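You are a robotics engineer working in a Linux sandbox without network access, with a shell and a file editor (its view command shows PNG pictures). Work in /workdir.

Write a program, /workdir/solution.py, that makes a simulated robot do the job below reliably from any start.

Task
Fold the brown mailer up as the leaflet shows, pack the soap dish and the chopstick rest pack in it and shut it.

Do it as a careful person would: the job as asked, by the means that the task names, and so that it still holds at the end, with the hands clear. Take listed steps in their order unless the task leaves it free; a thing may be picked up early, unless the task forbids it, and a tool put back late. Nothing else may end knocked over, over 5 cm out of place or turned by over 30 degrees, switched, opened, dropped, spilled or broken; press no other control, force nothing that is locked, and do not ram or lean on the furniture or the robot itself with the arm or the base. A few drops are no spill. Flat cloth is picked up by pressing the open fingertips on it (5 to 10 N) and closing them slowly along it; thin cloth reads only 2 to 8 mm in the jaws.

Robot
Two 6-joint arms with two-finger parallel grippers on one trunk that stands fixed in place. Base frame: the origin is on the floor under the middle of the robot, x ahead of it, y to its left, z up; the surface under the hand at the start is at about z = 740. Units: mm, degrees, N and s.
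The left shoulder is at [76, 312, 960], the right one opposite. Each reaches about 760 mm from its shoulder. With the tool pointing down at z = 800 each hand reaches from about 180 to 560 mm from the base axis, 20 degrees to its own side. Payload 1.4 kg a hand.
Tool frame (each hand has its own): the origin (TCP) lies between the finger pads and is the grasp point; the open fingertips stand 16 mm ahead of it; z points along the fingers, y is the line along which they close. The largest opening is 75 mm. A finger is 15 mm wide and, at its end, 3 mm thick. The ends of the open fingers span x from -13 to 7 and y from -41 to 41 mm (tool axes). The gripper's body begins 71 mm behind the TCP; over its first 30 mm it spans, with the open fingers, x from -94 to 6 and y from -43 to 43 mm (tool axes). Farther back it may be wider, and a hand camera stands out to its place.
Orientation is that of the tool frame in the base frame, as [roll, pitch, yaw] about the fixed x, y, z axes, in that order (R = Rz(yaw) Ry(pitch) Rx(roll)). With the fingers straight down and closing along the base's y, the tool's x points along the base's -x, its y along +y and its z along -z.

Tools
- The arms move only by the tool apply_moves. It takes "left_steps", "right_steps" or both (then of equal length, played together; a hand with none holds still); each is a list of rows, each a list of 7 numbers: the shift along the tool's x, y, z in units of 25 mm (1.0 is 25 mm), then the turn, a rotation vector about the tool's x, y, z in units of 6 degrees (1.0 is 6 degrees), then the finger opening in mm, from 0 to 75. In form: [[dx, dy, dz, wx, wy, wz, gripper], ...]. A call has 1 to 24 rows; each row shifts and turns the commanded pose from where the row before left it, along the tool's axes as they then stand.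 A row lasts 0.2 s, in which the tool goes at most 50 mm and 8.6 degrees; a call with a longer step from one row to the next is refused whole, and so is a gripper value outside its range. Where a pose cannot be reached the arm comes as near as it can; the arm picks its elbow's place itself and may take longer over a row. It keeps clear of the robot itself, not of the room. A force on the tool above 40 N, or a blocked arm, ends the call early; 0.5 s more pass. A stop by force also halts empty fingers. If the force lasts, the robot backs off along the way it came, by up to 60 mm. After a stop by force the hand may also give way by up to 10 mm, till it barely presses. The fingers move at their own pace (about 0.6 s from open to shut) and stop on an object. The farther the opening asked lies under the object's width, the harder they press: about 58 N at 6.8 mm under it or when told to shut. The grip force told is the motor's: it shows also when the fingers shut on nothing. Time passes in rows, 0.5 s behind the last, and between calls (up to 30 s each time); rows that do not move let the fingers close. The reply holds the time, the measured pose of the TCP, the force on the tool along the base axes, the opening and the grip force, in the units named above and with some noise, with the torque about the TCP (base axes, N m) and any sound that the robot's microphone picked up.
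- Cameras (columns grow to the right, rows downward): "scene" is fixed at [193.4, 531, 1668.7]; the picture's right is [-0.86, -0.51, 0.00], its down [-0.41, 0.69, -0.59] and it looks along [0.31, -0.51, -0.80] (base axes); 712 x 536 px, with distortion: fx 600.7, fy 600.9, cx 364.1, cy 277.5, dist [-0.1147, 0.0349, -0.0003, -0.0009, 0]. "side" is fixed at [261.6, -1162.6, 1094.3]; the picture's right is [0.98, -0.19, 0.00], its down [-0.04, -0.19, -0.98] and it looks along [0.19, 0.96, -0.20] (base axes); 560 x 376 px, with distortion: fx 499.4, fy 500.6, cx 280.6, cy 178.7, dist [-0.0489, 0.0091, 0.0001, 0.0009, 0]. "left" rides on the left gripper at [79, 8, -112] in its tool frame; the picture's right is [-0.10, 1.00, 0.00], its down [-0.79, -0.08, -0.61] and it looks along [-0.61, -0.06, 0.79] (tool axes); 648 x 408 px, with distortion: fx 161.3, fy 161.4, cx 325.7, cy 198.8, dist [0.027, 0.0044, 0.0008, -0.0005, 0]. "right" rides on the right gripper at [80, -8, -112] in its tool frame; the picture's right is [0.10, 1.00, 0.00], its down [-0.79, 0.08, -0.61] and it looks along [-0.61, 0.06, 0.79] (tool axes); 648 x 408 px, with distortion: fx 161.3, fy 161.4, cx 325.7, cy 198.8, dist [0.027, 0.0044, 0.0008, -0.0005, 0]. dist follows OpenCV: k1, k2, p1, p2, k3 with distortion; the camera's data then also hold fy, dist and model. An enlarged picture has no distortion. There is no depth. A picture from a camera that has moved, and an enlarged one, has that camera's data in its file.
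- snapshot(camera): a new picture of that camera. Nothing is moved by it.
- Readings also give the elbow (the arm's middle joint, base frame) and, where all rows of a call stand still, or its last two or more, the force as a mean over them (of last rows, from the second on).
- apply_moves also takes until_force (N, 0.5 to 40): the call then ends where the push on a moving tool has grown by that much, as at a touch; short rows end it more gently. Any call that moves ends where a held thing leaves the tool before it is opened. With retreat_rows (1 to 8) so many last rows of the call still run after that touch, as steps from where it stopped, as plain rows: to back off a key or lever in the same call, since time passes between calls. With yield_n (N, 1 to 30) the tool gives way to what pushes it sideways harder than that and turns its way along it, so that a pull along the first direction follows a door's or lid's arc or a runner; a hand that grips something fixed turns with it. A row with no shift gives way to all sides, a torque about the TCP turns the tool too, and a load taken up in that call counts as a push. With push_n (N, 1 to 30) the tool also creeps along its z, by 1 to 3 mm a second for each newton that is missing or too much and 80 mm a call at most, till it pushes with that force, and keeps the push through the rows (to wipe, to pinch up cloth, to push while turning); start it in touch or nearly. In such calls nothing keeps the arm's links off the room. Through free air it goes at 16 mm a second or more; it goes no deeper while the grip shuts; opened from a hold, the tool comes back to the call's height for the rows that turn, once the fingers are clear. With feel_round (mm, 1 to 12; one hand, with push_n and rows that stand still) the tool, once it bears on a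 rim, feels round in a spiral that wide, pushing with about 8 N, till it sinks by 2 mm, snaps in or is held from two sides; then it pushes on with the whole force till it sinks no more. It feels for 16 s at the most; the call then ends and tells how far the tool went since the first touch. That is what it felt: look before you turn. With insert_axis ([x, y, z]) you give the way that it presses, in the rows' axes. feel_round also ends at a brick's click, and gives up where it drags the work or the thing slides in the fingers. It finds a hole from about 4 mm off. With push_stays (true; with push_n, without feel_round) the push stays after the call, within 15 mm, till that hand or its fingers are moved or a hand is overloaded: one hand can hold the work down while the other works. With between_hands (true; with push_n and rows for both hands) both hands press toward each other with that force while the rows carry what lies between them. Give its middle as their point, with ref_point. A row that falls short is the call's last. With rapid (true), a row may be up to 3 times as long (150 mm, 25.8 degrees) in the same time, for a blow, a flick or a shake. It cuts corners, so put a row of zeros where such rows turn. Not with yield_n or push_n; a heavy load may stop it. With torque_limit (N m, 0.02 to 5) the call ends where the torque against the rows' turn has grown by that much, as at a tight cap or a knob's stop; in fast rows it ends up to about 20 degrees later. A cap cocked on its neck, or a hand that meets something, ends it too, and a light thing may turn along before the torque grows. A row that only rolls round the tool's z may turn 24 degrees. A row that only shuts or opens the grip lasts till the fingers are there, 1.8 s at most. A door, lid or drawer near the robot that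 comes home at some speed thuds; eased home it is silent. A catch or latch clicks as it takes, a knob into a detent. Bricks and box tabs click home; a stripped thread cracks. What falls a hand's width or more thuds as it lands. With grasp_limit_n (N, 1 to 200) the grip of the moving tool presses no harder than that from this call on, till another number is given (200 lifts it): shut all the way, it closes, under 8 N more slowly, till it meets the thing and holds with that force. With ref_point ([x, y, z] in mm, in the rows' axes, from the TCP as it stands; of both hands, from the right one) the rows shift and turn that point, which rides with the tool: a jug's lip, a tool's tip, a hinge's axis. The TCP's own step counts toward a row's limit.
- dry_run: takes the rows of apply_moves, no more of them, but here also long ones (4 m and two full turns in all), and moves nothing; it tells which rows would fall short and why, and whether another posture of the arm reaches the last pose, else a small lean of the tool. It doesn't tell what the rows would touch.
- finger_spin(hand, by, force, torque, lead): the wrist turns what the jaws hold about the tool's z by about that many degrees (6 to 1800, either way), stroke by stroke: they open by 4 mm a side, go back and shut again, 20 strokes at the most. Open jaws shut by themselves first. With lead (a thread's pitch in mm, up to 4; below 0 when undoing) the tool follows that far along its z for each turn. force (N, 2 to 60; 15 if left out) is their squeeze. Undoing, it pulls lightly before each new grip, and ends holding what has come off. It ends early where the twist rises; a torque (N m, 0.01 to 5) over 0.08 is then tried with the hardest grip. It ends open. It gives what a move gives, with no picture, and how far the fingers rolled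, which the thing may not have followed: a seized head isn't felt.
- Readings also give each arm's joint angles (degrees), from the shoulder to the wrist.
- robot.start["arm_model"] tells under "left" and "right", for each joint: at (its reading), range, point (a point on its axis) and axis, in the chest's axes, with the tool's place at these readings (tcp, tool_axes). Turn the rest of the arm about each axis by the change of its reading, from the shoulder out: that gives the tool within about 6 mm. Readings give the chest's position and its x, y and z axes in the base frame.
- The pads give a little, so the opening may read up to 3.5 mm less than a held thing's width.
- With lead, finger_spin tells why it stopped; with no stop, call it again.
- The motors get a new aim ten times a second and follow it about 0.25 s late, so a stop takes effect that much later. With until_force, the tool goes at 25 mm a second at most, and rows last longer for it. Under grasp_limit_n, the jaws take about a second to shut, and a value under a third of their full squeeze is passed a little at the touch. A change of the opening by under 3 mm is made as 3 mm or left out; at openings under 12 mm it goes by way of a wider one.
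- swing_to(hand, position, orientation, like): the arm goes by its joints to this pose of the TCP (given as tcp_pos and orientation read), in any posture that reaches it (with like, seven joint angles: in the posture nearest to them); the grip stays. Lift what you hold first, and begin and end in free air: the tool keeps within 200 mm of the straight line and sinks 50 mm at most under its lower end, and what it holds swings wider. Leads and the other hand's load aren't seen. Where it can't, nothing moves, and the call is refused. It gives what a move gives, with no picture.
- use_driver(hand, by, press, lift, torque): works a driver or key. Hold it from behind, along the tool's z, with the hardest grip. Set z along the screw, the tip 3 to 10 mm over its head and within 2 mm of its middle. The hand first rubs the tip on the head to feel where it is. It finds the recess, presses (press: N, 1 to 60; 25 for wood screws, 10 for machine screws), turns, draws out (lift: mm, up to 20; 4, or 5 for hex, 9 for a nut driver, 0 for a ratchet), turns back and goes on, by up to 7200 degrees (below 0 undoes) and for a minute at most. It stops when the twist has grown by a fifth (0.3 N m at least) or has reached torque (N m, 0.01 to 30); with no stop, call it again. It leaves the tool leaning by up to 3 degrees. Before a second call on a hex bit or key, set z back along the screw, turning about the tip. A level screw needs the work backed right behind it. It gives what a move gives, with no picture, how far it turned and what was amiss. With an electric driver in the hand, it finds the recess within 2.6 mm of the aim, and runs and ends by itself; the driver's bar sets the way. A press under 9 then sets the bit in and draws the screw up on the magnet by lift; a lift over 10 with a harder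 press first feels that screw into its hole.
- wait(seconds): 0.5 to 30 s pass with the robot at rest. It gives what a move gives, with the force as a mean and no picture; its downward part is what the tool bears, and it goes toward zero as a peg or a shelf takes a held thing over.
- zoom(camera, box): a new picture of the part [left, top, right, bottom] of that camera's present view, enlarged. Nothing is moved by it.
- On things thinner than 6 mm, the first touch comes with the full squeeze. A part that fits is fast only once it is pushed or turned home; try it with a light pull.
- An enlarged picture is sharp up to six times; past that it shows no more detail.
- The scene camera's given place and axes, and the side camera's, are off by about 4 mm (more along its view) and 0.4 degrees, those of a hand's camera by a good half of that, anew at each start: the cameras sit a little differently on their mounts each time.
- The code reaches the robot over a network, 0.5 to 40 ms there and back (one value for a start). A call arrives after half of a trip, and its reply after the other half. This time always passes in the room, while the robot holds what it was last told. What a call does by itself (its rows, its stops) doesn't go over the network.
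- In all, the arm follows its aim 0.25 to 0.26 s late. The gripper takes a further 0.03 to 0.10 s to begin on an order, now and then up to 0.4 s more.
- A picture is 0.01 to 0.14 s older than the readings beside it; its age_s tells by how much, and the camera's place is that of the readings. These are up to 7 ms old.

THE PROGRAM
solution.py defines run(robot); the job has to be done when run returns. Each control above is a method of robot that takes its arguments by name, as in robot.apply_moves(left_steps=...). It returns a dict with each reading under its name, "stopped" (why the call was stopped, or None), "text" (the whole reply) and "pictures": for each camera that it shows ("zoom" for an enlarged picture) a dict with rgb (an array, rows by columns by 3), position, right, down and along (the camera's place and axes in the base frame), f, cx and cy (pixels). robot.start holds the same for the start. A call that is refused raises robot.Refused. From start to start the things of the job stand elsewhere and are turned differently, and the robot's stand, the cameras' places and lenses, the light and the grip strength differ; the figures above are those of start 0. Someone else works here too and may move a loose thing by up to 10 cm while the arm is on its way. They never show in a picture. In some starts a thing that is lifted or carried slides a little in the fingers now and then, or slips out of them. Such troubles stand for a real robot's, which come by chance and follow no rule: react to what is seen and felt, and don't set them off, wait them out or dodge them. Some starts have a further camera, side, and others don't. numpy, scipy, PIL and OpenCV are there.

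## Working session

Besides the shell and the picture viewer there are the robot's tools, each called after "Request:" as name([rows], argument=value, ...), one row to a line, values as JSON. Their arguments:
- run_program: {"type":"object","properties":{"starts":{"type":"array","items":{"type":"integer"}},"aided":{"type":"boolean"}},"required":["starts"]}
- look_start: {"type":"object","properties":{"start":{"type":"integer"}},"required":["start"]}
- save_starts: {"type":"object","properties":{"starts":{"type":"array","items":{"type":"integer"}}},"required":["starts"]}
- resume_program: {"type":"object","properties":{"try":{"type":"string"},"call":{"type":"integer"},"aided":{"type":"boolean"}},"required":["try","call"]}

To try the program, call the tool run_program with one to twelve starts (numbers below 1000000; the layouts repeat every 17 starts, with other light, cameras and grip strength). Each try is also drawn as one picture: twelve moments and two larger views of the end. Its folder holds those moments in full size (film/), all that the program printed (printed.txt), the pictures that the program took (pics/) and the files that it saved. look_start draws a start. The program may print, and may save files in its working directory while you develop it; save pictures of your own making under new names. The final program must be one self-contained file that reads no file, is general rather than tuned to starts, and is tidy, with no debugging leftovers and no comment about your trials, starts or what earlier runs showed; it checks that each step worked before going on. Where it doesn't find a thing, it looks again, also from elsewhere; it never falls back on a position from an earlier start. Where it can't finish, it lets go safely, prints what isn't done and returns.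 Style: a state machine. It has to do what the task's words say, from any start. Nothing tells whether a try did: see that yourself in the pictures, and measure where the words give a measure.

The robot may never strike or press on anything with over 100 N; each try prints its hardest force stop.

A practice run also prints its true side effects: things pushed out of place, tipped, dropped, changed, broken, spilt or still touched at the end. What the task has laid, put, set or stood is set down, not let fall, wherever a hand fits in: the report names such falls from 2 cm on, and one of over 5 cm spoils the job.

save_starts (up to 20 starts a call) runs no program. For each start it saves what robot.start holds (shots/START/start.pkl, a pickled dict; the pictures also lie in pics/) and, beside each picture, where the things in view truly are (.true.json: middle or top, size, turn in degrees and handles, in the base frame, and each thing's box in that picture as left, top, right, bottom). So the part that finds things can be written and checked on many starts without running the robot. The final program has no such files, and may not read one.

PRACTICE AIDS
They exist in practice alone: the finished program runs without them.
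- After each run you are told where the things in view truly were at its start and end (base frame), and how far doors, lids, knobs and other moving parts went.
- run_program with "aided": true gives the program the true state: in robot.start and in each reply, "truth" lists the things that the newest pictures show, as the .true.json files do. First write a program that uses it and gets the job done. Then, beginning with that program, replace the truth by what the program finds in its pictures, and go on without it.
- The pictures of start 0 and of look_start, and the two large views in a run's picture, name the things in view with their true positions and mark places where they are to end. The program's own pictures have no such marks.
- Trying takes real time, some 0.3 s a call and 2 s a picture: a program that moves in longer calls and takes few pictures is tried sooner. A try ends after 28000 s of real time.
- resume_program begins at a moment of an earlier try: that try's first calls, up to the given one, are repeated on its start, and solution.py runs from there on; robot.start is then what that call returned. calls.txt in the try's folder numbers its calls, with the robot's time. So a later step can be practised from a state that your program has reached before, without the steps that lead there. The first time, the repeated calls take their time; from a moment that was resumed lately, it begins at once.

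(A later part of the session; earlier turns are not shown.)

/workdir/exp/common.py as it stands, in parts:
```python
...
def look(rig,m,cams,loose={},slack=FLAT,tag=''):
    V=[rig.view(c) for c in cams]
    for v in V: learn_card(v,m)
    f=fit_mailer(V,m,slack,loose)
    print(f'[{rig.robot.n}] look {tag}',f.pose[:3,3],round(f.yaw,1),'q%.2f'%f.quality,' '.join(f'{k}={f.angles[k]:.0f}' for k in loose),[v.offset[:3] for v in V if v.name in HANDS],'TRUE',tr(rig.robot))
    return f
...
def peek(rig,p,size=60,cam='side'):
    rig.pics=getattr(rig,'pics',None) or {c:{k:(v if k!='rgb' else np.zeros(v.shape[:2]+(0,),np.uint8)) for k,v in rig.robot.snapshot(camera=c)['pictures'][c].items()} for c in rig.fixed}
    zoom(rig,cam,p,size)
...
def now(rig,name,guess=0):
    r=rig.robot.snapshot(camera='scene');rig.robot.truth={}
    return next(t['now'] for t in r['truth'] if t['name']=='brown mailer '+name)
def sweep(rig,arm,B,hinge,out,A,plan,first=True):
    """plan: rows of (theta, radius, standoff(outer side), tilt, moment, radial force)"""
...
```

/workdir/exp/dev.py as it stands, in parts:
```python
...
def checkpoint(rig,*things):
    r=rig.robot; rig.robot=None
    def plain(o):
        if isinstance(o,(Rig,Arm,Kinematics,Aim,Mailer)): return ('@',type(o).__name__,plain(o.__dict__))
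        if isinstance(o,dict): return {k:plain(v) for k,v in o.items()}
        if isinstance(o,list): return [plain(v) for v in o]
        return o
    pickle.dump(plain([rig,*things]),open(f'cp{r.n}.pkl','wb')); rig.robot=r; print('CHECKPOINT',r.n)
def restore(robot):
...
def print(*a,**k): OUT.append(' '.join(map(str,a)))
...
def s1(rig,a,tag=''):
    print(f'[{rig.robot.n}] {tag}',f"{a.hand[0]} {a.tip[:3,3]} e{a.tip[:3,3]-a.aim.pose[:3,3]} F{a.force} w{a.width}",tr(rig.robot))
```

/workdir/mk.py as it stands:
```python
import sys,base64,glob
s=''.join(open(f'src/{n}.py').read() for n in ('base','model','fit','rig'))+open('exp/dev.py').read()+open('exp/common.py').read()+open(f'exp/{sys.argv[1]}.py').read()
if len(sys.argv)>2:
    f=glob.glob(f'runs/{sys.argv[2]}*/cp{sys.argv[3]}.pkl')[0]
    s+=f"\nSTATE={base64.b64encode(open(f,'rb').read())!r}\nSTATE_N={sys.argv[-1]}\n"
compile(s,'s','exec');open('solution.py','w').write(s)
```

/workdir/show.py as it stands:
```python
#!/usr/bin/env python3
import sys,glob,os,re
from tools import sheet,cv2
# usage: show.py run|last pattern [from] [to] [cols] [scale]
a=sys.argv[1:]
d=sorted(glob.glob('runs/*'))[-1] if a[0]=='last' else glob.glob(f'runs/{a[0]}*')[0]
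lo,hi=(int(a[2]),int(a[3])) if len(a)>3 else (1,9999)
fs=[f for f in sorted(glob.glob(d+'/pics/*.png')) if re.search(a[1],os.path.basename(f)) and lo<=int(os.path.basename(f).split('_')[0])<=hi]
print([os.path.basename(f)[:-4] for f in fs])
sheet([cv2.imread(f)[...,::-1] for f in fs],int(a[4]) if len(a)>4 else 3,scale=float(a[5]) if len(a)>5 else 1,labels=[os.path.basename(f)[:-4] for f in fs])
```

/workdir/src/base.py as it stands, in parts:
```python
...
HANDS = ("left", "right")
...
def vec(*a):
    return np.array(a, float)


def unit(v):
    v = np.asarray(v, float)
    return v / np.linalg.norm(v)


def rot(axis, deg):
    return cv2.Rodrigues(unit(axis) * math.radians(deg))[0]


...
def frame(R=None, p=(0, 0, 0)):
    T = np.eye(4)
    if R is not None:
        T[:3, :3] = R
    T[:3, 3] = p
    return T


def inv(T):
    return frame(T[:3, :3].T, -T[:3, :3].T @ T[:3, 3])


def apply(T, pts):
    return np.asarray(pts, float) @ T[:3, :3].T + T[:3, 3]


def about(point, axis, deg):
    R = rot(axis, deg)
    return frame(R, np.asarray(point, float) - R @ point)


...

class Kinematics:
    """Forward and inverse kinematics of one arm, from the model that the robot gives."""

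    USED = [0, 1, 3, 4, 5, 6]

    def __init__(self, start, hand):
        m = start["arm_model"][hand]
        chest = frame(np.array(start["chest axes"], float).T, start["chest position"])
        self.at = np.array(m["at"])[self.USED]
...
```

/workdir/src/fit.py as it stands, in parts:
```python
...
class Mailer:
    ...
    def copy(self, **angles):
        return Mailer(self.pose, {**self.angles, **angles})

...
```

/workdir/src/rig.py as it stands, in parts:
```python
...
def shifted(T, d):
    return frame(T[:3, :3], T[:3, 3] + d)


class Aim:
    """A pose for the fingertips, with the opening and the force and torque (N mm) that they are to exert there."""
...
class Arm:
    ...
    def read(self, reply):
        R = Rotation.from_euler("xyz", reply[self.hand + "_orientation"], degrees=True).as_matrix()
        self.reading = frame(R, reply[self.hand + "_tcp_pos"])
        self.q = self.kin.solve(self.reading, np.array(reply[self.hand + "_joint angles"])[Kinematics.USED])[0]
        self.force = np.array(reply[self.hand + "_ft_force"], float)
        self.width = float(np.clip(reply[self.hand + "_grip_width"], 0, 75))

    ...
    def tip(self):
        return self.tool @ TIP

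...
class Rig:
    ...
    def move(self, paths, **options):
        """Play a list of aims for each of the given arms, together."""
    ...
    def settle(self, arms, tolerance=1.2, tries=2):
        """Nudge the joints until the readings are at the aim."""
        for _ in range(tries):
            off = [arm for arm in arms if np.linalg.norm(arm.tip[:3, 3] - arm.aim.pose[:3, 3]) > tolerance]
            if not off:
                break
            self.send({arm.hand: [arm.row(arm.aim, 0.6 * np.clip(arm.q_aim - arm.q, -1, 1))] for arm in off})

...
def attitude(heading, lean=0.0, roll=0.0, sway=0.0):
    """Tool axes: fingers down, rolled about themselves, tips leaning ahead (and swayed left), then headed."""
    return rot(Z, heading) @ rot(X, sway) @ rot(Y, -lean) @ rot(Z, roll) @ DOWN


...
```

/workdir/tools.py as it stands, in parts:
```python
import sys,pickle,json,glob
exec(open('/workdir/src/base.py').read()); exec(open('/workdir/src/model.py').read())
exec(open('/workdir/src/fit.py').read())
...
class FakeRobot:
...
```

Request:
resume_program(try="026_start12", call=126, aided=true)

```text
start 12: the program ran to its end; ended at 281 s after 105 calls; force stops 0; side effects: none; picture: runs/028_start12/film.png
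truly, at the start (base frame, mm): brown mailer middle [384.0, -7.0, 741.0], turned -128.0 degrees; soap dish middle [530.0, 313.0, 749.0], turned 112.0 degrees; brown mailer inside top [387.0, -9.0, 743.0], turned -128.0 degrees; chopstick rest pack middle [433.0, -319.0, 748.0], turned 134.0 degrees; brown mailer right back ear middle [379.0, -155.0, 741.0], turned to 0.0 degrees (shut 90.0, open 0.0); brown mailer right outer wall middle [306.0, -109.0, 741.0], turned to -0.0 degrees (shut 90.0, open 0.0); brown mailer right wall top middle [285.0, -135.0, 741.0], turned to 0.0 degrees (shut 90.0, open 0.0); brown mailer right inner wall middle [265.0, -161.0, 741.0], turned to 0.0 degrees (shut 90.0, open 0.0); brown mailer right lid wing middle [456.0, -200.0, 741.0], turned to 0.0 degrees (shut 90.0, open 0.0); brown mailer back wall middle [453.0, -60.0, 741.0], turned to -0.0 degrees (shut 90.0, open 0.0); brown mailer right front ear middle [242.0, -50.0, 741.0], turned to -0.0 degrees (shut 90.0, open 0.0); brown mailer lid middle [521.0, -113.0, 741.0], turned to -0.0 degrees (shut 90.0, open 0.0); brown mailer front wall middle [315.0, 46.0, 741.0], turned to 0.0 degrees (shut 90.0, open 0.0); brown mailer tuck flap middle [587.0, -163.0, 741.0], turned to -0.0 degrees (shut 90.0, open 0.0); brown mailer left back ear middle [526.0, 36.0, 741.0], turned to 0.0 degrees (shut 90.0, open 0.0); brown mailer left lid wing middle [589.0, -27.0, 741.0], turned to 0.0 degrees (shut 90.0, open 0.0)
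truly, at the end (base frame, mm): brown mailer middle [285.0, 49.0, 742.0], turned -143.0 degrees; soap dish middle [530.0, 313.0, 749.0], turned 112.0 degrees; brown mailer inside top [288.0, 46.0, 743.0], turned -143.0 degrees; chopstick rest pack middle [433.0, -319.0, 748.0], turned 134.0 degrees; brown mailer tuck flap middle [428.0, -139.0, 767.0], turned to 73.4 degrees (shut 90.0, open 0.0); brown mailer lid middle [390.0, -89.0, 742.0], turned to 0.0 degrees (shut 90.0, open 0.0); brown mailer left lid wing middle [478.0, -24.0, 742.0], turned to 0.1 degrees (shut 90.0, open 0.0); brown mailer right lid wing middle [304.0, -155.0, 742.0], turned to 0.5 degrees (shut 90.0, open 0.0); brown mailer back wall middle [338.0, -20.0, 742.0], turned to -0.0 degrees (shut 90.0, open 0.0); brown mailer left front ear middle [339.0, 178.0, 768.0], turned to -0.0 degrees (shut 90.0, open 0.0); brown mailer left back ear middle [433.0, 53.0, 742.0], turned to 0.1 degrees (shut 90.0, open 0.0); brown mailer right back ear middle [241.0, -92.0, 742.0], turned to 0.7 degrees (shut 90.0, open 0.0); brown mailer front wall middle [243.0, 105.0, 768.0], turned to 65.2 degrees (shut 90.0, open 0.0); brown mailer left inner wall middle [440.0, 167.0, 742.0], turned to -0.0 degrees (shut 90.0, open 0.0); brown mailer left wall top middle [414.0, 147.0, 742.0], turned to 0.0 degrees (shut 90.0, open 0.0); brown mailer left outer wall middle [388.0, 127.0, 742.0], turned to 0.0 degrees (shut 90.0, open 0.0)
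truly, parts that move: brown mailer right back ear turns from 90 (shut) to 0 (open) degrees: 0 at the start, 0 to 0.7 on the way, 0.7 at the end; brown mailer right outer wall turns from 90 (shut) to 0 (open) degrees: -0 at the start, -0.2 to 0.7 on the way, -0.2 at the end; brown mailer right wall top turns from 90 (shut) to 0 (open) degrees: 0 at the start, 0 to 0 on the way, -0 at the end; brown mailer right inner wall turns from 90 (shut) to 0 (open) degrees: 0 at the start, 0 to 0 on the way, 0 at the end; brown mailer right lid wing turns from 90 (shut) to 0 (open) degrees: 0 at the start, 0 to 0.6 on the way, 0.5 at the end; brown mailer back wall turns from 90 (shut) to 0 (open) degrees: -0 at the start, -0 to -0 on the way, -0 at the end; brown mailer right front ear turns from 90 (shut) to 0 (open) degrees: -0 at the start, -0 to -0 on the way, -0 at the end; brown mailer lid turns from 90 (shut) to 0 (open) degrees: -0 at the start, -0 to -0 on the way, 0 at the end
real 127 73.4
```

```bash
cd /workdir && ./p | grep -v 'down' | sed 's/front=6[0-9.]*//' && ./show.py last zoom 153 999 6 0.33
```

```text
runs/028_start12
[134] look [346.2 -24.3 740. ] -138.6 q0.82  [] TRUE box [349.0, -27.0, 742.0] -139.0 t0 front=66.0 back_earR=0.7 wingR=0.6 outerR=0.7
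[139] shut r [513.2 -212.2 740.9] e[2.4 -1. -1.6] F[-1.2 -0.2 23. ] w65.3 box [350.0, -29.0, 742.0] -139.0 t0 back_earR=0.7 wingR=0.6 outerR=0.6
[141] phi20 w68 r [510.9 -211.7 753.7] e[1.8 -2.4 -2.7] F[-0.9 1.1 23.9] w61.4 box [350.0, -29.0, 742.0] -139.0 t0 back_earR=0.7 wingR=0.6 outerR=0.6 tuck=28.4
[144] free r [506.9 -204.8 831.8] e[2.6 -0.9 1.8] F[0.9 0.6 -1. ] w73.3 box [350.0, -29.0, 742.0] -139.0 t0  back_earR=0.7 wingR=0.6 outerR=0.6 tuck=7.8
[147] look [347.9 -26.4 740. ] -138.6 q0.85 tuck=7 [] TRUE box [350.0, -29.0, 742.0] -139.0 t0  back_earR=0.7 wingR=0.6 outerR=0.6 tuck=7.8
[152] shut r [513.3 -213.9 742.4] e[1.1 -1.1 -0.1] F[-1.4 -1.5 15.1] w65.3 box [351.0, -30.0, 742.0] -139.0 t0 back_earR=0.7 wingR=0.6 outerR=0.5 tuck=8.2
[154] phi45 w62 r [506.3 -206.6 764.2] e[2.4 -3.4 -3.6] F[-2.1 1.1 14.9] w53.5 box [350.0, -29.0, 742.0] -139.0 t0  back_earR=0.7 wingR=0.6 outerR=0.5 tuck=61.1
[157] free r [509.7 -205.8 830.1] e[3.5 0. 0.1] F[0.3 0.9 -1.5] w74.9 box [350.0, -28.0, 742.0] -139.0 t0  back_earR=0.7 wingR=0.6 outerR=0.5 tuck=27.5
[160] look [347.3 -25.6 740. ] -138.6 q0.85 tuck=26 [] TRUE box [350.0, -28.0, 742.0] -139.0 t0  back_earR=0.7 wingR=0.6 outerR=0.5 tuck=27.5
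[165] shut r [512.4 -207.2 742.1] e[4.6 0.6 -0.4] F[0.3 -0.8 16.5] w64.4 box [352.0, -30.0, 742.0] -139.0 t0 back_earR=0.7 wingR=0.6 outerR=0.4 tuck=27.9
[167] phi50 w49 r [502.7 -198.1 763.3] e[7.2 -4.3 -1.5] F[3.1 1.4 12.5] w41.2 box [347.0, -25.0, 742.0] -139.0 t0  back_earR=0.7 wingR=0.6 outerR=0.4 tuck=87.1
[169] flat r [501. -196. 763.8] e[12.5 -10.1 11.4] F[2.2 0.9 14.7] w41.2 box [346.0, -24.0, 742.0] -139.0 t0  back_earR=0.7 wingR=0.6 outerR=0.4 tuck=88.2
[172] free r [509.7 -205.6 831.4] e[4.2 -0.4 1.4] F[0.6 0.8 -1.4] w74.9 box [344.0, -22.0, 742.0] -139.0 t0  back_earR=0.7 wingR=0.6 outerR=0.3 tuck=47.1
[175] look [341.1 -19.6 740. ] -138.9 q0.85 tuck=45 [] TRUE box [344.0, -22.0, 742.0] -139.0 t0  back_earR=0.7 wingR=0.6 outerR=0.3 tuck=47.1
[180] shut r [495.1 -193.3 742.3] e[1.5 0.7 -0.2] F[2.1 -1. 15.1] w58.7 box [346.0, -25.0, 742.0] -139.0 t0  back_earR=0.7 wingR=0.6 outerR=0.3 tuck=53.4
[182] phi50 w21 r [479.6 -175.9 753.4] e[4.4 -2.8 -0.7] F[0. -0.6 12.4] w21.4 box [346.0, -25.0, 742.0] -139.0 t0  back_earR=0.7 wingR=0.6 outerR=0.3 tuck=135.4
[184] flat r [480.9 -178.1 754.6] e[5.1 -4.2 -0.5] F[1.6 2.5 11.2] w23.8 box [346.0, -25.0, 742.0] -139.0 t0  back_earR=0.7 wingR=0.6 outerR=0.3 tuck=133.0
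[187] free r [500.8 -199.4 830.6] e[2.3 0.5 0.6] F[-2.3 -0.8 -1.3] w74.9 box [345.0, -24.0, 742.0] -139.0 t0  back_earR=0.7 wingR=0.6 outerR=0.3 tuck=73.4
[190] look [342.1 -21.6 740. ] -139.0 q0.84 tuck=75 [] TRUE box [345.0, -24.0, 742.0] -139.0 t0  back_earR=0.7 wingR=0.6 outerR=0.3 tuck=73.4
CHECKPOINT 191
[196] th73.4 r [505.9 -211.7 781.5] e[-1.5 0.4 -5.9] F[0. -2.3 3.4] w0.0 box [340.0, -19.0, 742.0] -139.0 t0  back_earR=0.7 wingR=0.6 outerR=0.3 tuck=71.8
[198] th90 r [492.1 -197.6 779.3] e[-5.5 3.2 -11.7] F[2.2 -0.1 1.5] w0.0 box [328.0, -1.0, 742.0] -140.0 t0 back_earR=0.7 wingR=0.6 outerR=0.3 tuck=68.3
[200] th135 r [443.7 -166.5 752. ] e[-28.7 5.3 -26.1] F[1.4 -0.8 2.6] w0.0 box [285.0, 49.0, 742.0] -143.0 t0 back_earR=0.7 wingR=0.6 outerR=-0.2 tuck=60.0
[202] wait r [443.7 -166.5 752. ] e[-28.7 5.3 -26.1] F[1.4 -0.8 2.6] w0.0 box [285.0, 49.0, 742.0] -143.0 t0 back_earR=0.7 wingR=0.5 outerR=-0.2 tuck=60.0
[204] th160 r [441.8 -164.6 740.7] e[-22.1 -2.7 -19.3] F[0.5 -0.8 12.2] w0.0 box [285.0, 49.0, 742.0] -143.0 t0 back_earR=0.7 wingR=0.5 outerR=-0.2 tuck=65.5
[206] th180 r [442.6 -167.4 739.1] e[-18.9 -8.2 -3.9] F[-3.3 0.7 24.2] w0.0 box [285.0, 49.0, 742.0] -143.0 t0 back_earR=0.7 wingR=0.5 outerR=-0.2 tuck=65.5
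[208] th181 r [438.9 -169.4 735. ] e[-22.7 -10.1 -7.2] F[-1. 1.2 30.7] w0.0 box [285.0, 49.0, 742.0] -143.0 t0 back_earR=0.7 wingR=0.5 outerR=-0.2 tuck=65.5
[210] th130 r [442.3 -163.5 755. ] e[-32.2 10.8 -25.6] F[0.3 0.4 -2.8] w0.0 box [285.0, 49.0, 742.0] -143.0 t0 back_earR=0.7 wingR=0.5 outerR=-0.2 tuck=73.4
[212] th90 r [498.3 -201.8 787.3] e[0.6 -0.9 -3.7] F[-0.2 -0.3 -0.5] w0.0 box [285.0, 49.0, 742.0] -143.0 t0  back_earR=0.7 wingR=0.5 tuck=73.4
[214] th70 r [518.3 -218.8 791.2] e[5. 0.1 2.3] F[-1.2 0.2 -0.7] w0.0 box [285.0, 49.0, 742.0] -143.0 t0  back_earR=0.7 wingR=0.5 tuck=73.4
[218] look [347.9 -22.2 740. ] -141.0 q0.19 tuck=73 [] TRUE box [285.0, 49.0, 742.0] -143.0 t0  back_earR=0.7 wingR=0.5 tuck=73.4
CHECKPOINT 218
[223] th60 r [499.6 -221.2 768.1] e[-5. -5.6 -18. ] F[-4.1 -0.4 -0.2] w0.0 box [285.0, 49.0, 742.0] -143.0 t0  back_earR=0.7 wingR=0.5 tuck=73.4
[225] th30 r [510.5 -238.9 748.4] e[-6.8 -7.8 -18.8] F[2.2 -0.1 -0.9] w0.0 box [285.0, 49.0, 742.0] -143.0 t0  back_earR=0.7 wingR=0.5 tuck=73.4
[227] th40 r [519.4 -232.1 770. ] e[5.6 -5.3 -4.5] F[-1.2 1. -0.7] w0.0 box [285.0, 49.0, 742.0] -143.0 t0  back_earR=0.7 wingR=0.5 tuck=73.4
[229] th90 r [489.9 -193.1 793.1] e[3.9 -0.5 0.1] F[-8.3 -0.6 -0.1] w0.0 box [285.0, 49.0, 742.0] -143.0 t0  back_earR=0.7 wingR=0.5 tuck=73.4
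73.4
['172_zoom', '175_zoom', '186_zoom', '189_zoom', '200_zoom', '202_zoom', '205_zoom', '216_zoom', '218_zoom', '221_zoom', '230_zoom', '232_zoom', '234_zoom', '237_zoom', '239_zoom', '241_zoom', '243_zoom', '245_zoom', '247_zoom', '249_zoom', '258_zoom', '260_zoom', '262_zoom', '264_zoom']
```

View /workdir/pics/m.png

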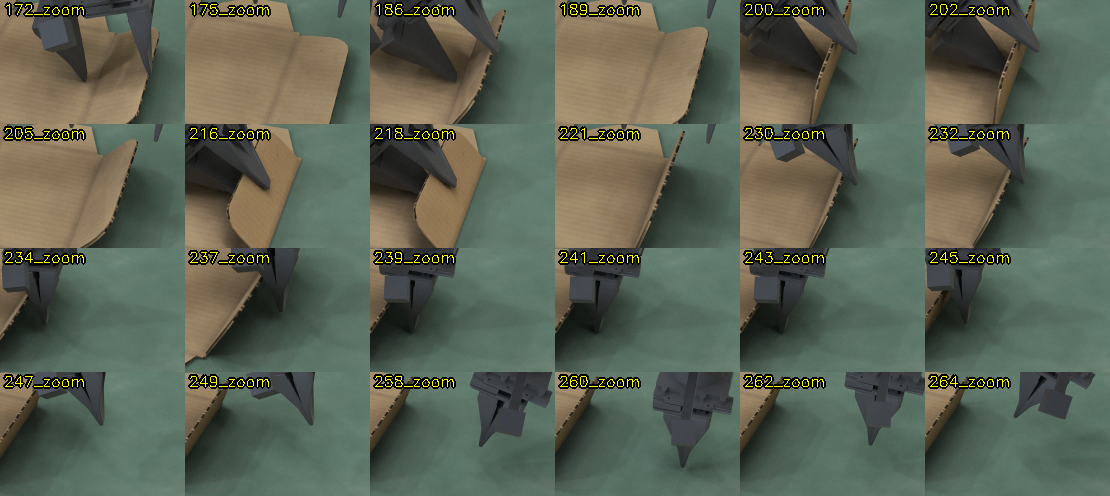

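```bash
cd /workdir && cat > exp/e13.py <<'EOF'
def main(robot):
    rig,m=restore(robot);L,R=rig.arms['left'],rig.arms['right']
    A=attitude(m.yaw+180,12);H=(0,229.3,0);th=73.4
    o=m.pose[:3,1];ax=np.cross(o,Z);h=apply(m.pose,H)+2*Z
    T=frame(rot(ax,0)@A,h+rot(ax,th)@o*49)
    rig.move({R:[Aim(shifted(T,Z*20),25),Aim(T,25,pace=6)]});rig.settle([R])
    rig.move({R:[Aim(T,0)]*7},grasp_limit_n=12);s1(rig,R)
    sweep(rig,R,m.pose,H,Y,A,[(th,49,0,0,0,0),(90,49,0,10,100,4),(135,49,2,15,450,3)],first=False)
    robot.wait(seconds=30);peek(rig,R.tip[:3,3]);s1(rig,R,'wait')
    sweep(rig,R,m.pose,H,Y,A,[(135,49,2,15,450,3),(160,49,2,5,700,0),(180,49,1,0,900,0),(181,49,1,0,1300,0),(130,49,4,10,300,0),(90,49,8,20,0,0)],first=False)
    rig.move({R:[Aim(R.aim.pose,20),Aim(shifted(R.aim.pose,Z*40))]})
    th=now(rig,'tuck flap',80);m=look(rig,m.copy(tuck=th),['scene','side'],{'tuck':5})
    rig.move({R:[Aim(R.aim.pose,0)]*3},grasp_limit_n=200)
    checkpoint(rig,m)
    sweep(rig,R,m.pose,H,Y,A,[(th+8,51,-10,-25,0,0),(60,48,-5,-15,-150,3),(30,47,-2,0,-300,2),(40,47,-3,-5,-100,0),(90,51,-10,-25,0,0)])
    rig.move({R:[Aim(shifted(R.aim.pose,Z*40))]})
    print(now(rig,'tuck flap'))
EOF
python3 mk.py e13 028 191; python3 dry.py
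```

```text
dry done 27 s
```

Request:
resume_program(try="028_start12", call=191, aided=true)

```text
start 12: the program ran to its end; ended at 267 s after 17 calls; force stops 0; side effects: post box flap is still touched; picture: runs/029_start12/film.png
truly, at the start (base frame, mm): brown mailer middle [384.0, -7.0, 741.0], turned -128.0 degrees; soap dish middle [530.0, 313.0, 749.0], turned 112.0 degrees; brown mailer inside top [387.0, -9.0, 743.0], turned -128.0 degrees; chopstick rest pack middle [433.0, -319.0, 748.0], turned 134.0 degrees; brown mailer right back ear middle [379.0, -155.0, 741.0], turned to 0.0 degrees (shut 90.0, open 0.0); brown mailer right outer wall middle [306.0, -109.0, 741.0], turned to -0.0 degrees (shut 90.0, open 0.0); brown mailer right wall top middle [285.0, -135.0, 741.0], turned to 0.0 degrees (shut 90.0, open 0.0); brown mailer right inner wall middle [265.0, -161.0, 741.0], turned to 0.0 degrees (shut 90.0, open 0.0); brown mailer right lid wing middle [456.0, -200.0, 741.0], turned to 0.0 degrees (shut 90.0, open 0.0); brown mailer back wall middle [453.0, -60.0, 741.0], turned to -0.0 degrees (shut 90.0, open 0.0); brown mailer right front ear middle [242.0, -50.0, 741.0], turned to -0.0 degrees (shut 90.0, open 0.0); brown mailer lid middle [521.0, -113.0, 741.0], turned to -0.0 degrees (shut 90.0, open 0.0); brown mailer front wall middle [315.0, 46.0, 741.0], turned to 0.0 degrees (shut 90.0, open 0.0); brown mailer tuck flap middle [587.0, -163.0, 741.0], turned to -0.0 degrees (shut 90.0, open 0.0); brown mailer left back ear middle [526.0, 36.0, 741.0], turned to 0.0 degrees (shut 90.0, open 0.0); brown mailer left lid wing middle [589.0, -27.0, 741.0], turned to 0.0 degrees (shut 90.0, open 0.0)
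truly, at the end (base frame, mm): brown mailer middle [338.0, -25.0, 742.0], turned -140.0 degrees; soap dish middle [530.0, 313.0, 749.0], turned 112.0 degrees; brown mailer inside top [340.0, -28.0, 743.0], turned -140.0 degrees; chopstick rest pack middle [433.0, -319.0, 748.0], turned 134.0 degrees; brown mailer lid middle [449.0, -158.0, 741.0], turned to 0.0 degrees (shut 90.0, open 0.0); brown mailer tuck flap middle [468.0, -181.0, 746.0], turned to 170.8 degrees (shut 90.0, open 0.0); brown mailer back wall middle [394.0, -92.0, 742.0], turned to -0.0 degrees (shut 90.0, open 0.0); brown mailer right lid wing middle [365.0, -229.0, 742.0], turned to 0.5 degrees (shut 90.0, open 0.0); brown mailer left lid wing middle [533.0, -89.0, 742.0], turned to 0.2 degrees (shut 90.0, open 0.0); brown mailer right back ear middle [300.0, -168.0, 742.0], turned to 0.7 degrees (shut 90.0, open 0.0); brown mailer left back ear middle [485.0, -14.0, 742.0], turned to 0.1 degrees (shut 90.0, open 0.0); brown mailer right outer wall middle [239.0, -107.0, 742.0], turned to -0.0 degrees (shut 90.0, open 0.0); brown mailer left outer wall middle [437.0, 57.0, 742.0], turned to 0.0 degrees (shut 90.0, open 0.0); brown mailer right wall top middle [213.0, -128.0, 741.0], turned to -0.0 degrees (shut 90.0, open 0.0); brown mailer left wall top middle [462.0, 79.0, 742.0], turned to -0.0 degrees (shut 90.0, open 0.0); brown mailer front wall middle [293.0, 29.0, 769.0], turned to 65.8 degrees (shut 90.0, open 0.0)
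truly, parts that move: brown mailer right back ear turns from 90 (shut) to 0 (open) degrees: 0 at the start, 0 to 0.7 on the way, 0.7 at the end; brown mailer right outer wall turns from 90 (shut) to 0 (open) degrees: -0 at the start, -0 to 0.7 on the way, -0 at the end; brown mailer right wall top turns from 90 (shut) to 0 (open) degrees: 0 at the start, 0 to 0 on the way, -0 at the end; brown mailer right inner wall turns from 90 (shut) to 0 (open) degrees: 0 at the start, 0 to 0 on the way, 0 at the end; brown mailer right lid wing turns from 90 (shut) to 0 (open) degrees: 0 at the start, 0 to 0.6 on the way, 0.5 at the end; brown mailer back wall turns from 90 (shut) to 0 (open) degrees: -0 at the start, -0 to -0 on the way, -0 at the end; brown mailer right front ear turns from 90 (shut) to 0 (open) degrees: -0 at the start, -0 to -0 on the way, -0 at the end; brown mailer lid turns from 90 (shut) to 0 (open) degrees: -0 at the start, -0 to -0 on the way, 0 at the end
real 51 EXC Trouble('stopped in row 12 (right hand): the held thing left the tool; the commanded pose is now the measured one') [('run', 781), ('main', 907), ('sweep', 887), ('move', 616), ('send', 606)]
```

```bash
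cd /workdir && sed -i "s/>0.15)/>0.95)/" exp/dev.py && ./p | grep -v 'down' | sed 's/front=6[0-9.]*//; s/[a-zA-Z_]*=-*0\.[0-9]//g' && ./show.py last zoom 226 999 6 0.33
```

```text
runs/029_start12
[195] r [501.4 -203.1 788.9] e[-0.1 2.3 -0. ] F[2.6 0.8 2.2] w2.6 box [351.0, -30.0, 742.0] -139.0 t0     tuck=87.4
[197] th90 r [493.6 -192.7 788. ] e[1.2 2.1 -3. ] F[3.9 1.2 3. ] w2.6 box [351.0, -30.0, 742.0] -139.0 t0     tuck=99.8
[199] th135 r [475.8 -172.8 780.1] e[5.2 -3.1 2.1] F[3.2 -1.9 7.6] w4.0 box [344.0, -25.0, 742.0] -139.0 t0    tuck=121.0
[201] wait r [475.8 -172.8 780.1] e[5.2 -3.1 2.1] F[3.2 -1.9 7.6] w4.0 box [344.0, -25.0, 742.0] -139.0 t0    tuck=121.3
[203] th160 r [458.5 -157.1 749.4] e[-4.2 3.4 -11.3] F[2.2 -1.3 9.6] w8.2 box [344.0, -25.0, 742.0] -139.0 t0     tuck=172.0
[205] th180 r [459.1 -158.9 748.3] e[-1.2 -1.2 5.3] F[-2.5 0.8 23.3] w7.9 box [344.0, -25.0, 742.0] -139.0 t0     tuck=172.0
[207] th181 r [455.5 -160.4 743.8] e[-4.8 -2.7 1.6] F[-0.8 1.6 29.5] w7.9 box [344.0, -25.0, 742.0] -139.0 t0     tuck=172.0
 ! 208 stopped in row 12 (right hand): the held thing left the tool; the commanded pose is now the measured one
EXC Trouble('stopped in row 12 (right hand): the held thing left the tool; the commanded pose is now the measured one') [('run', 781), ('main', 907), ('sweep', 887), ('move', 616), ('send', 606)]
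['235_zoom', '238_zoom', '241_zoom', '243_zoom', '245_zoom', '247_zoom']
```

View /workdir/pics/m.png

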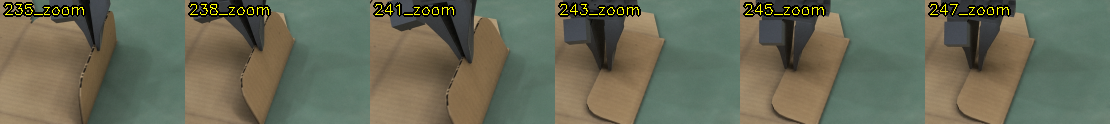

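```bash
cd /workdir
python3 - <<'EOF'
s=open('src/base.py').read()
i=s.index('class Kinematics')
s=s[:i]+'''def wrap(deg):
    return (deg + 180) % 360 - 180


def sin(deg):
    return np.sin(np.radians(deg))


def cos(deg):
    return np.cos(np.radians(deg))


def atan2(y, x):
    return np.degrees(np.arctan2(y, x))


def shifted(T, d):
    return frame(T[:3, :3], T[:3, 3] + d)


class Kinematics:
    """Forward and inverse kinematics of one arm, from the model that the robot gives."""

    USED = [0, 1, 3, 4, 5, 6]

    def __init__(self, start, hand):
        model = start["arm_model"][hand]
        self.side = 1 if hand == "right" else -1
        self.chest = frame(Rotation.from_matrix(np.array(start["chest axes"]).T).as_matrix(), start["chest position"])
        self.at, self.range, self.points, self.axes = (np.array(model[key], float)[self.USED]
                                                       for key in ("at", "range", "point", "axis"))
        self.tool = frame(Rotation.from_matrix(np.array(model["tool_axes"]).T).as_matrix(), model["tcp"])
        tool, points, _ = self.chain(vec(0, 0, 90, 90, 90, 0))
        tool, (self.base, self.shoulder, elbow, knuckle, roll, _) = inv(self.chest) @ tool, apply(inv(self.chest), points)
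        self.upper, self.fore = np.linalg.norm(elbow - self.shoulder), np.linalg.norm(knuckle - elbow)
        self.crook = atan2(knuckle[2] - elbow[2], knuckle[0] - elbow[0])
        self.link = knuckle[2] - roll[2]
        self.wrist = apply(inv(tool), knuckle - self.link * Z)

    def chain(self, q):
        """The tool's pose, and a point on each joint's axis with that axis."""
        T, points, axes = self.chest, [], []
        for p, a, d in zip(self.points, self.axes, q - self.at):
            points.append(apply(T, p))
            axes.append(T[:3, :3] @ unit(a))
            T = T @ about(p, a, d)
        return T @ self.tool, np.array(points), np.array(axes)

    def solve(self, T):
        """Joint angles for tool poses, and the degrees left to the nearest limit (below 0: out of reach)."""
        T = inv(self.chest) @ T
        x, z, wrist = T[..., :3, 0], T[..., :3, 2], T[..., :3, :3] @ self.wrist + T[..., :3, 3]
        out = (wrist - self.base) * (1, 1, 0)
        radius = np.linalg.norm(out, axis=-1)
        out = out / radius[..., None]
        pitch = atan2(np.sum(z * out, -1), z[..., 2]) % 360
        swing = -np.degrees(np.arcsin(np.sum(z * np.cross(Z, out), -1).clip(-1, 1)))
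        axis = cos(pitch)[..., None] * out - sin(pitch)[..., None] * Z
        roll = atan2(np.sum(np.cross(axis, x) * z, -1), np.sum(axis * x, -1))
        ahead = radius - (self.shoulder - self.base)[0] - self.link * sin(pitch)
        up = wrist[..., 2] - self.shoulder[2] - self.link * cos(pitch)
        stretch = (ahead ** 2 + up ** 2 - self.upper ** 2 - self.fore ** 2) / (2 * self.upper * self.fore)
        bend = np.degrees(np.arccos(stretch.clip(-1, 1)))
        lift = atan2(ahead, up) - atan2(self.fore * sin(bend), self.upper + self.fore * cos(bend))
        q = np.stack([self.side * atan2(out[..., 1], out[..., 0]), lift, bend + self.crook,
                      pitch - lift - bend - self.crook, 90 + self.side * swing, self.side * roll], -1)
        room = np.minimum(q - self.range[:, 0], self.range[:, 1] - q).min(-1)
        return q, np.minimum(room, (bend - 15) / 2)
'''
open('src/base.py','w').write(s)
EOF
python3 - <<'EOF'
import sys;sys.path.insert(0,'/workdir')
from tools import *
r=np.random.default_rng(0)
for n in (0,5,12):
  s=FakeRobot(n).start
  for h in HANDS:
    k=Kinematics(s,h);E=[]
    for _ in range(200):
        q=r.uniform([-40,0,50,-40,30,-110],[70,70,130,80,150,110]);T=k.chain(q)[0];q2,room=k.solve(T);T2=k.chain(q2)[0]
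        E.append([np.abs(q2-q).max(),np.linalg.norm(T2[:3,3]-T[:3,3])])
    print(n,h,np.percentile(E,95,axis=0).round(2).tolist(),s['chest position'])
EOF
```

```text
0 left [0.01, 0.05] [0.0, -0.1, 959.9]
0 right [0.03, 0.12] [0.0, -0.1, 959.9]
5 left [0.03, 0.1] [0.0, -0.1, 960.0]
5 right [0.03, 0.11] [0.0, -0.1, 960.0]
12 left [0.03, 0.15] [-0.0, -0.0, 960.1]
12 right [0.02, 0.12] [-0.0, -0.0, 960.1]
```

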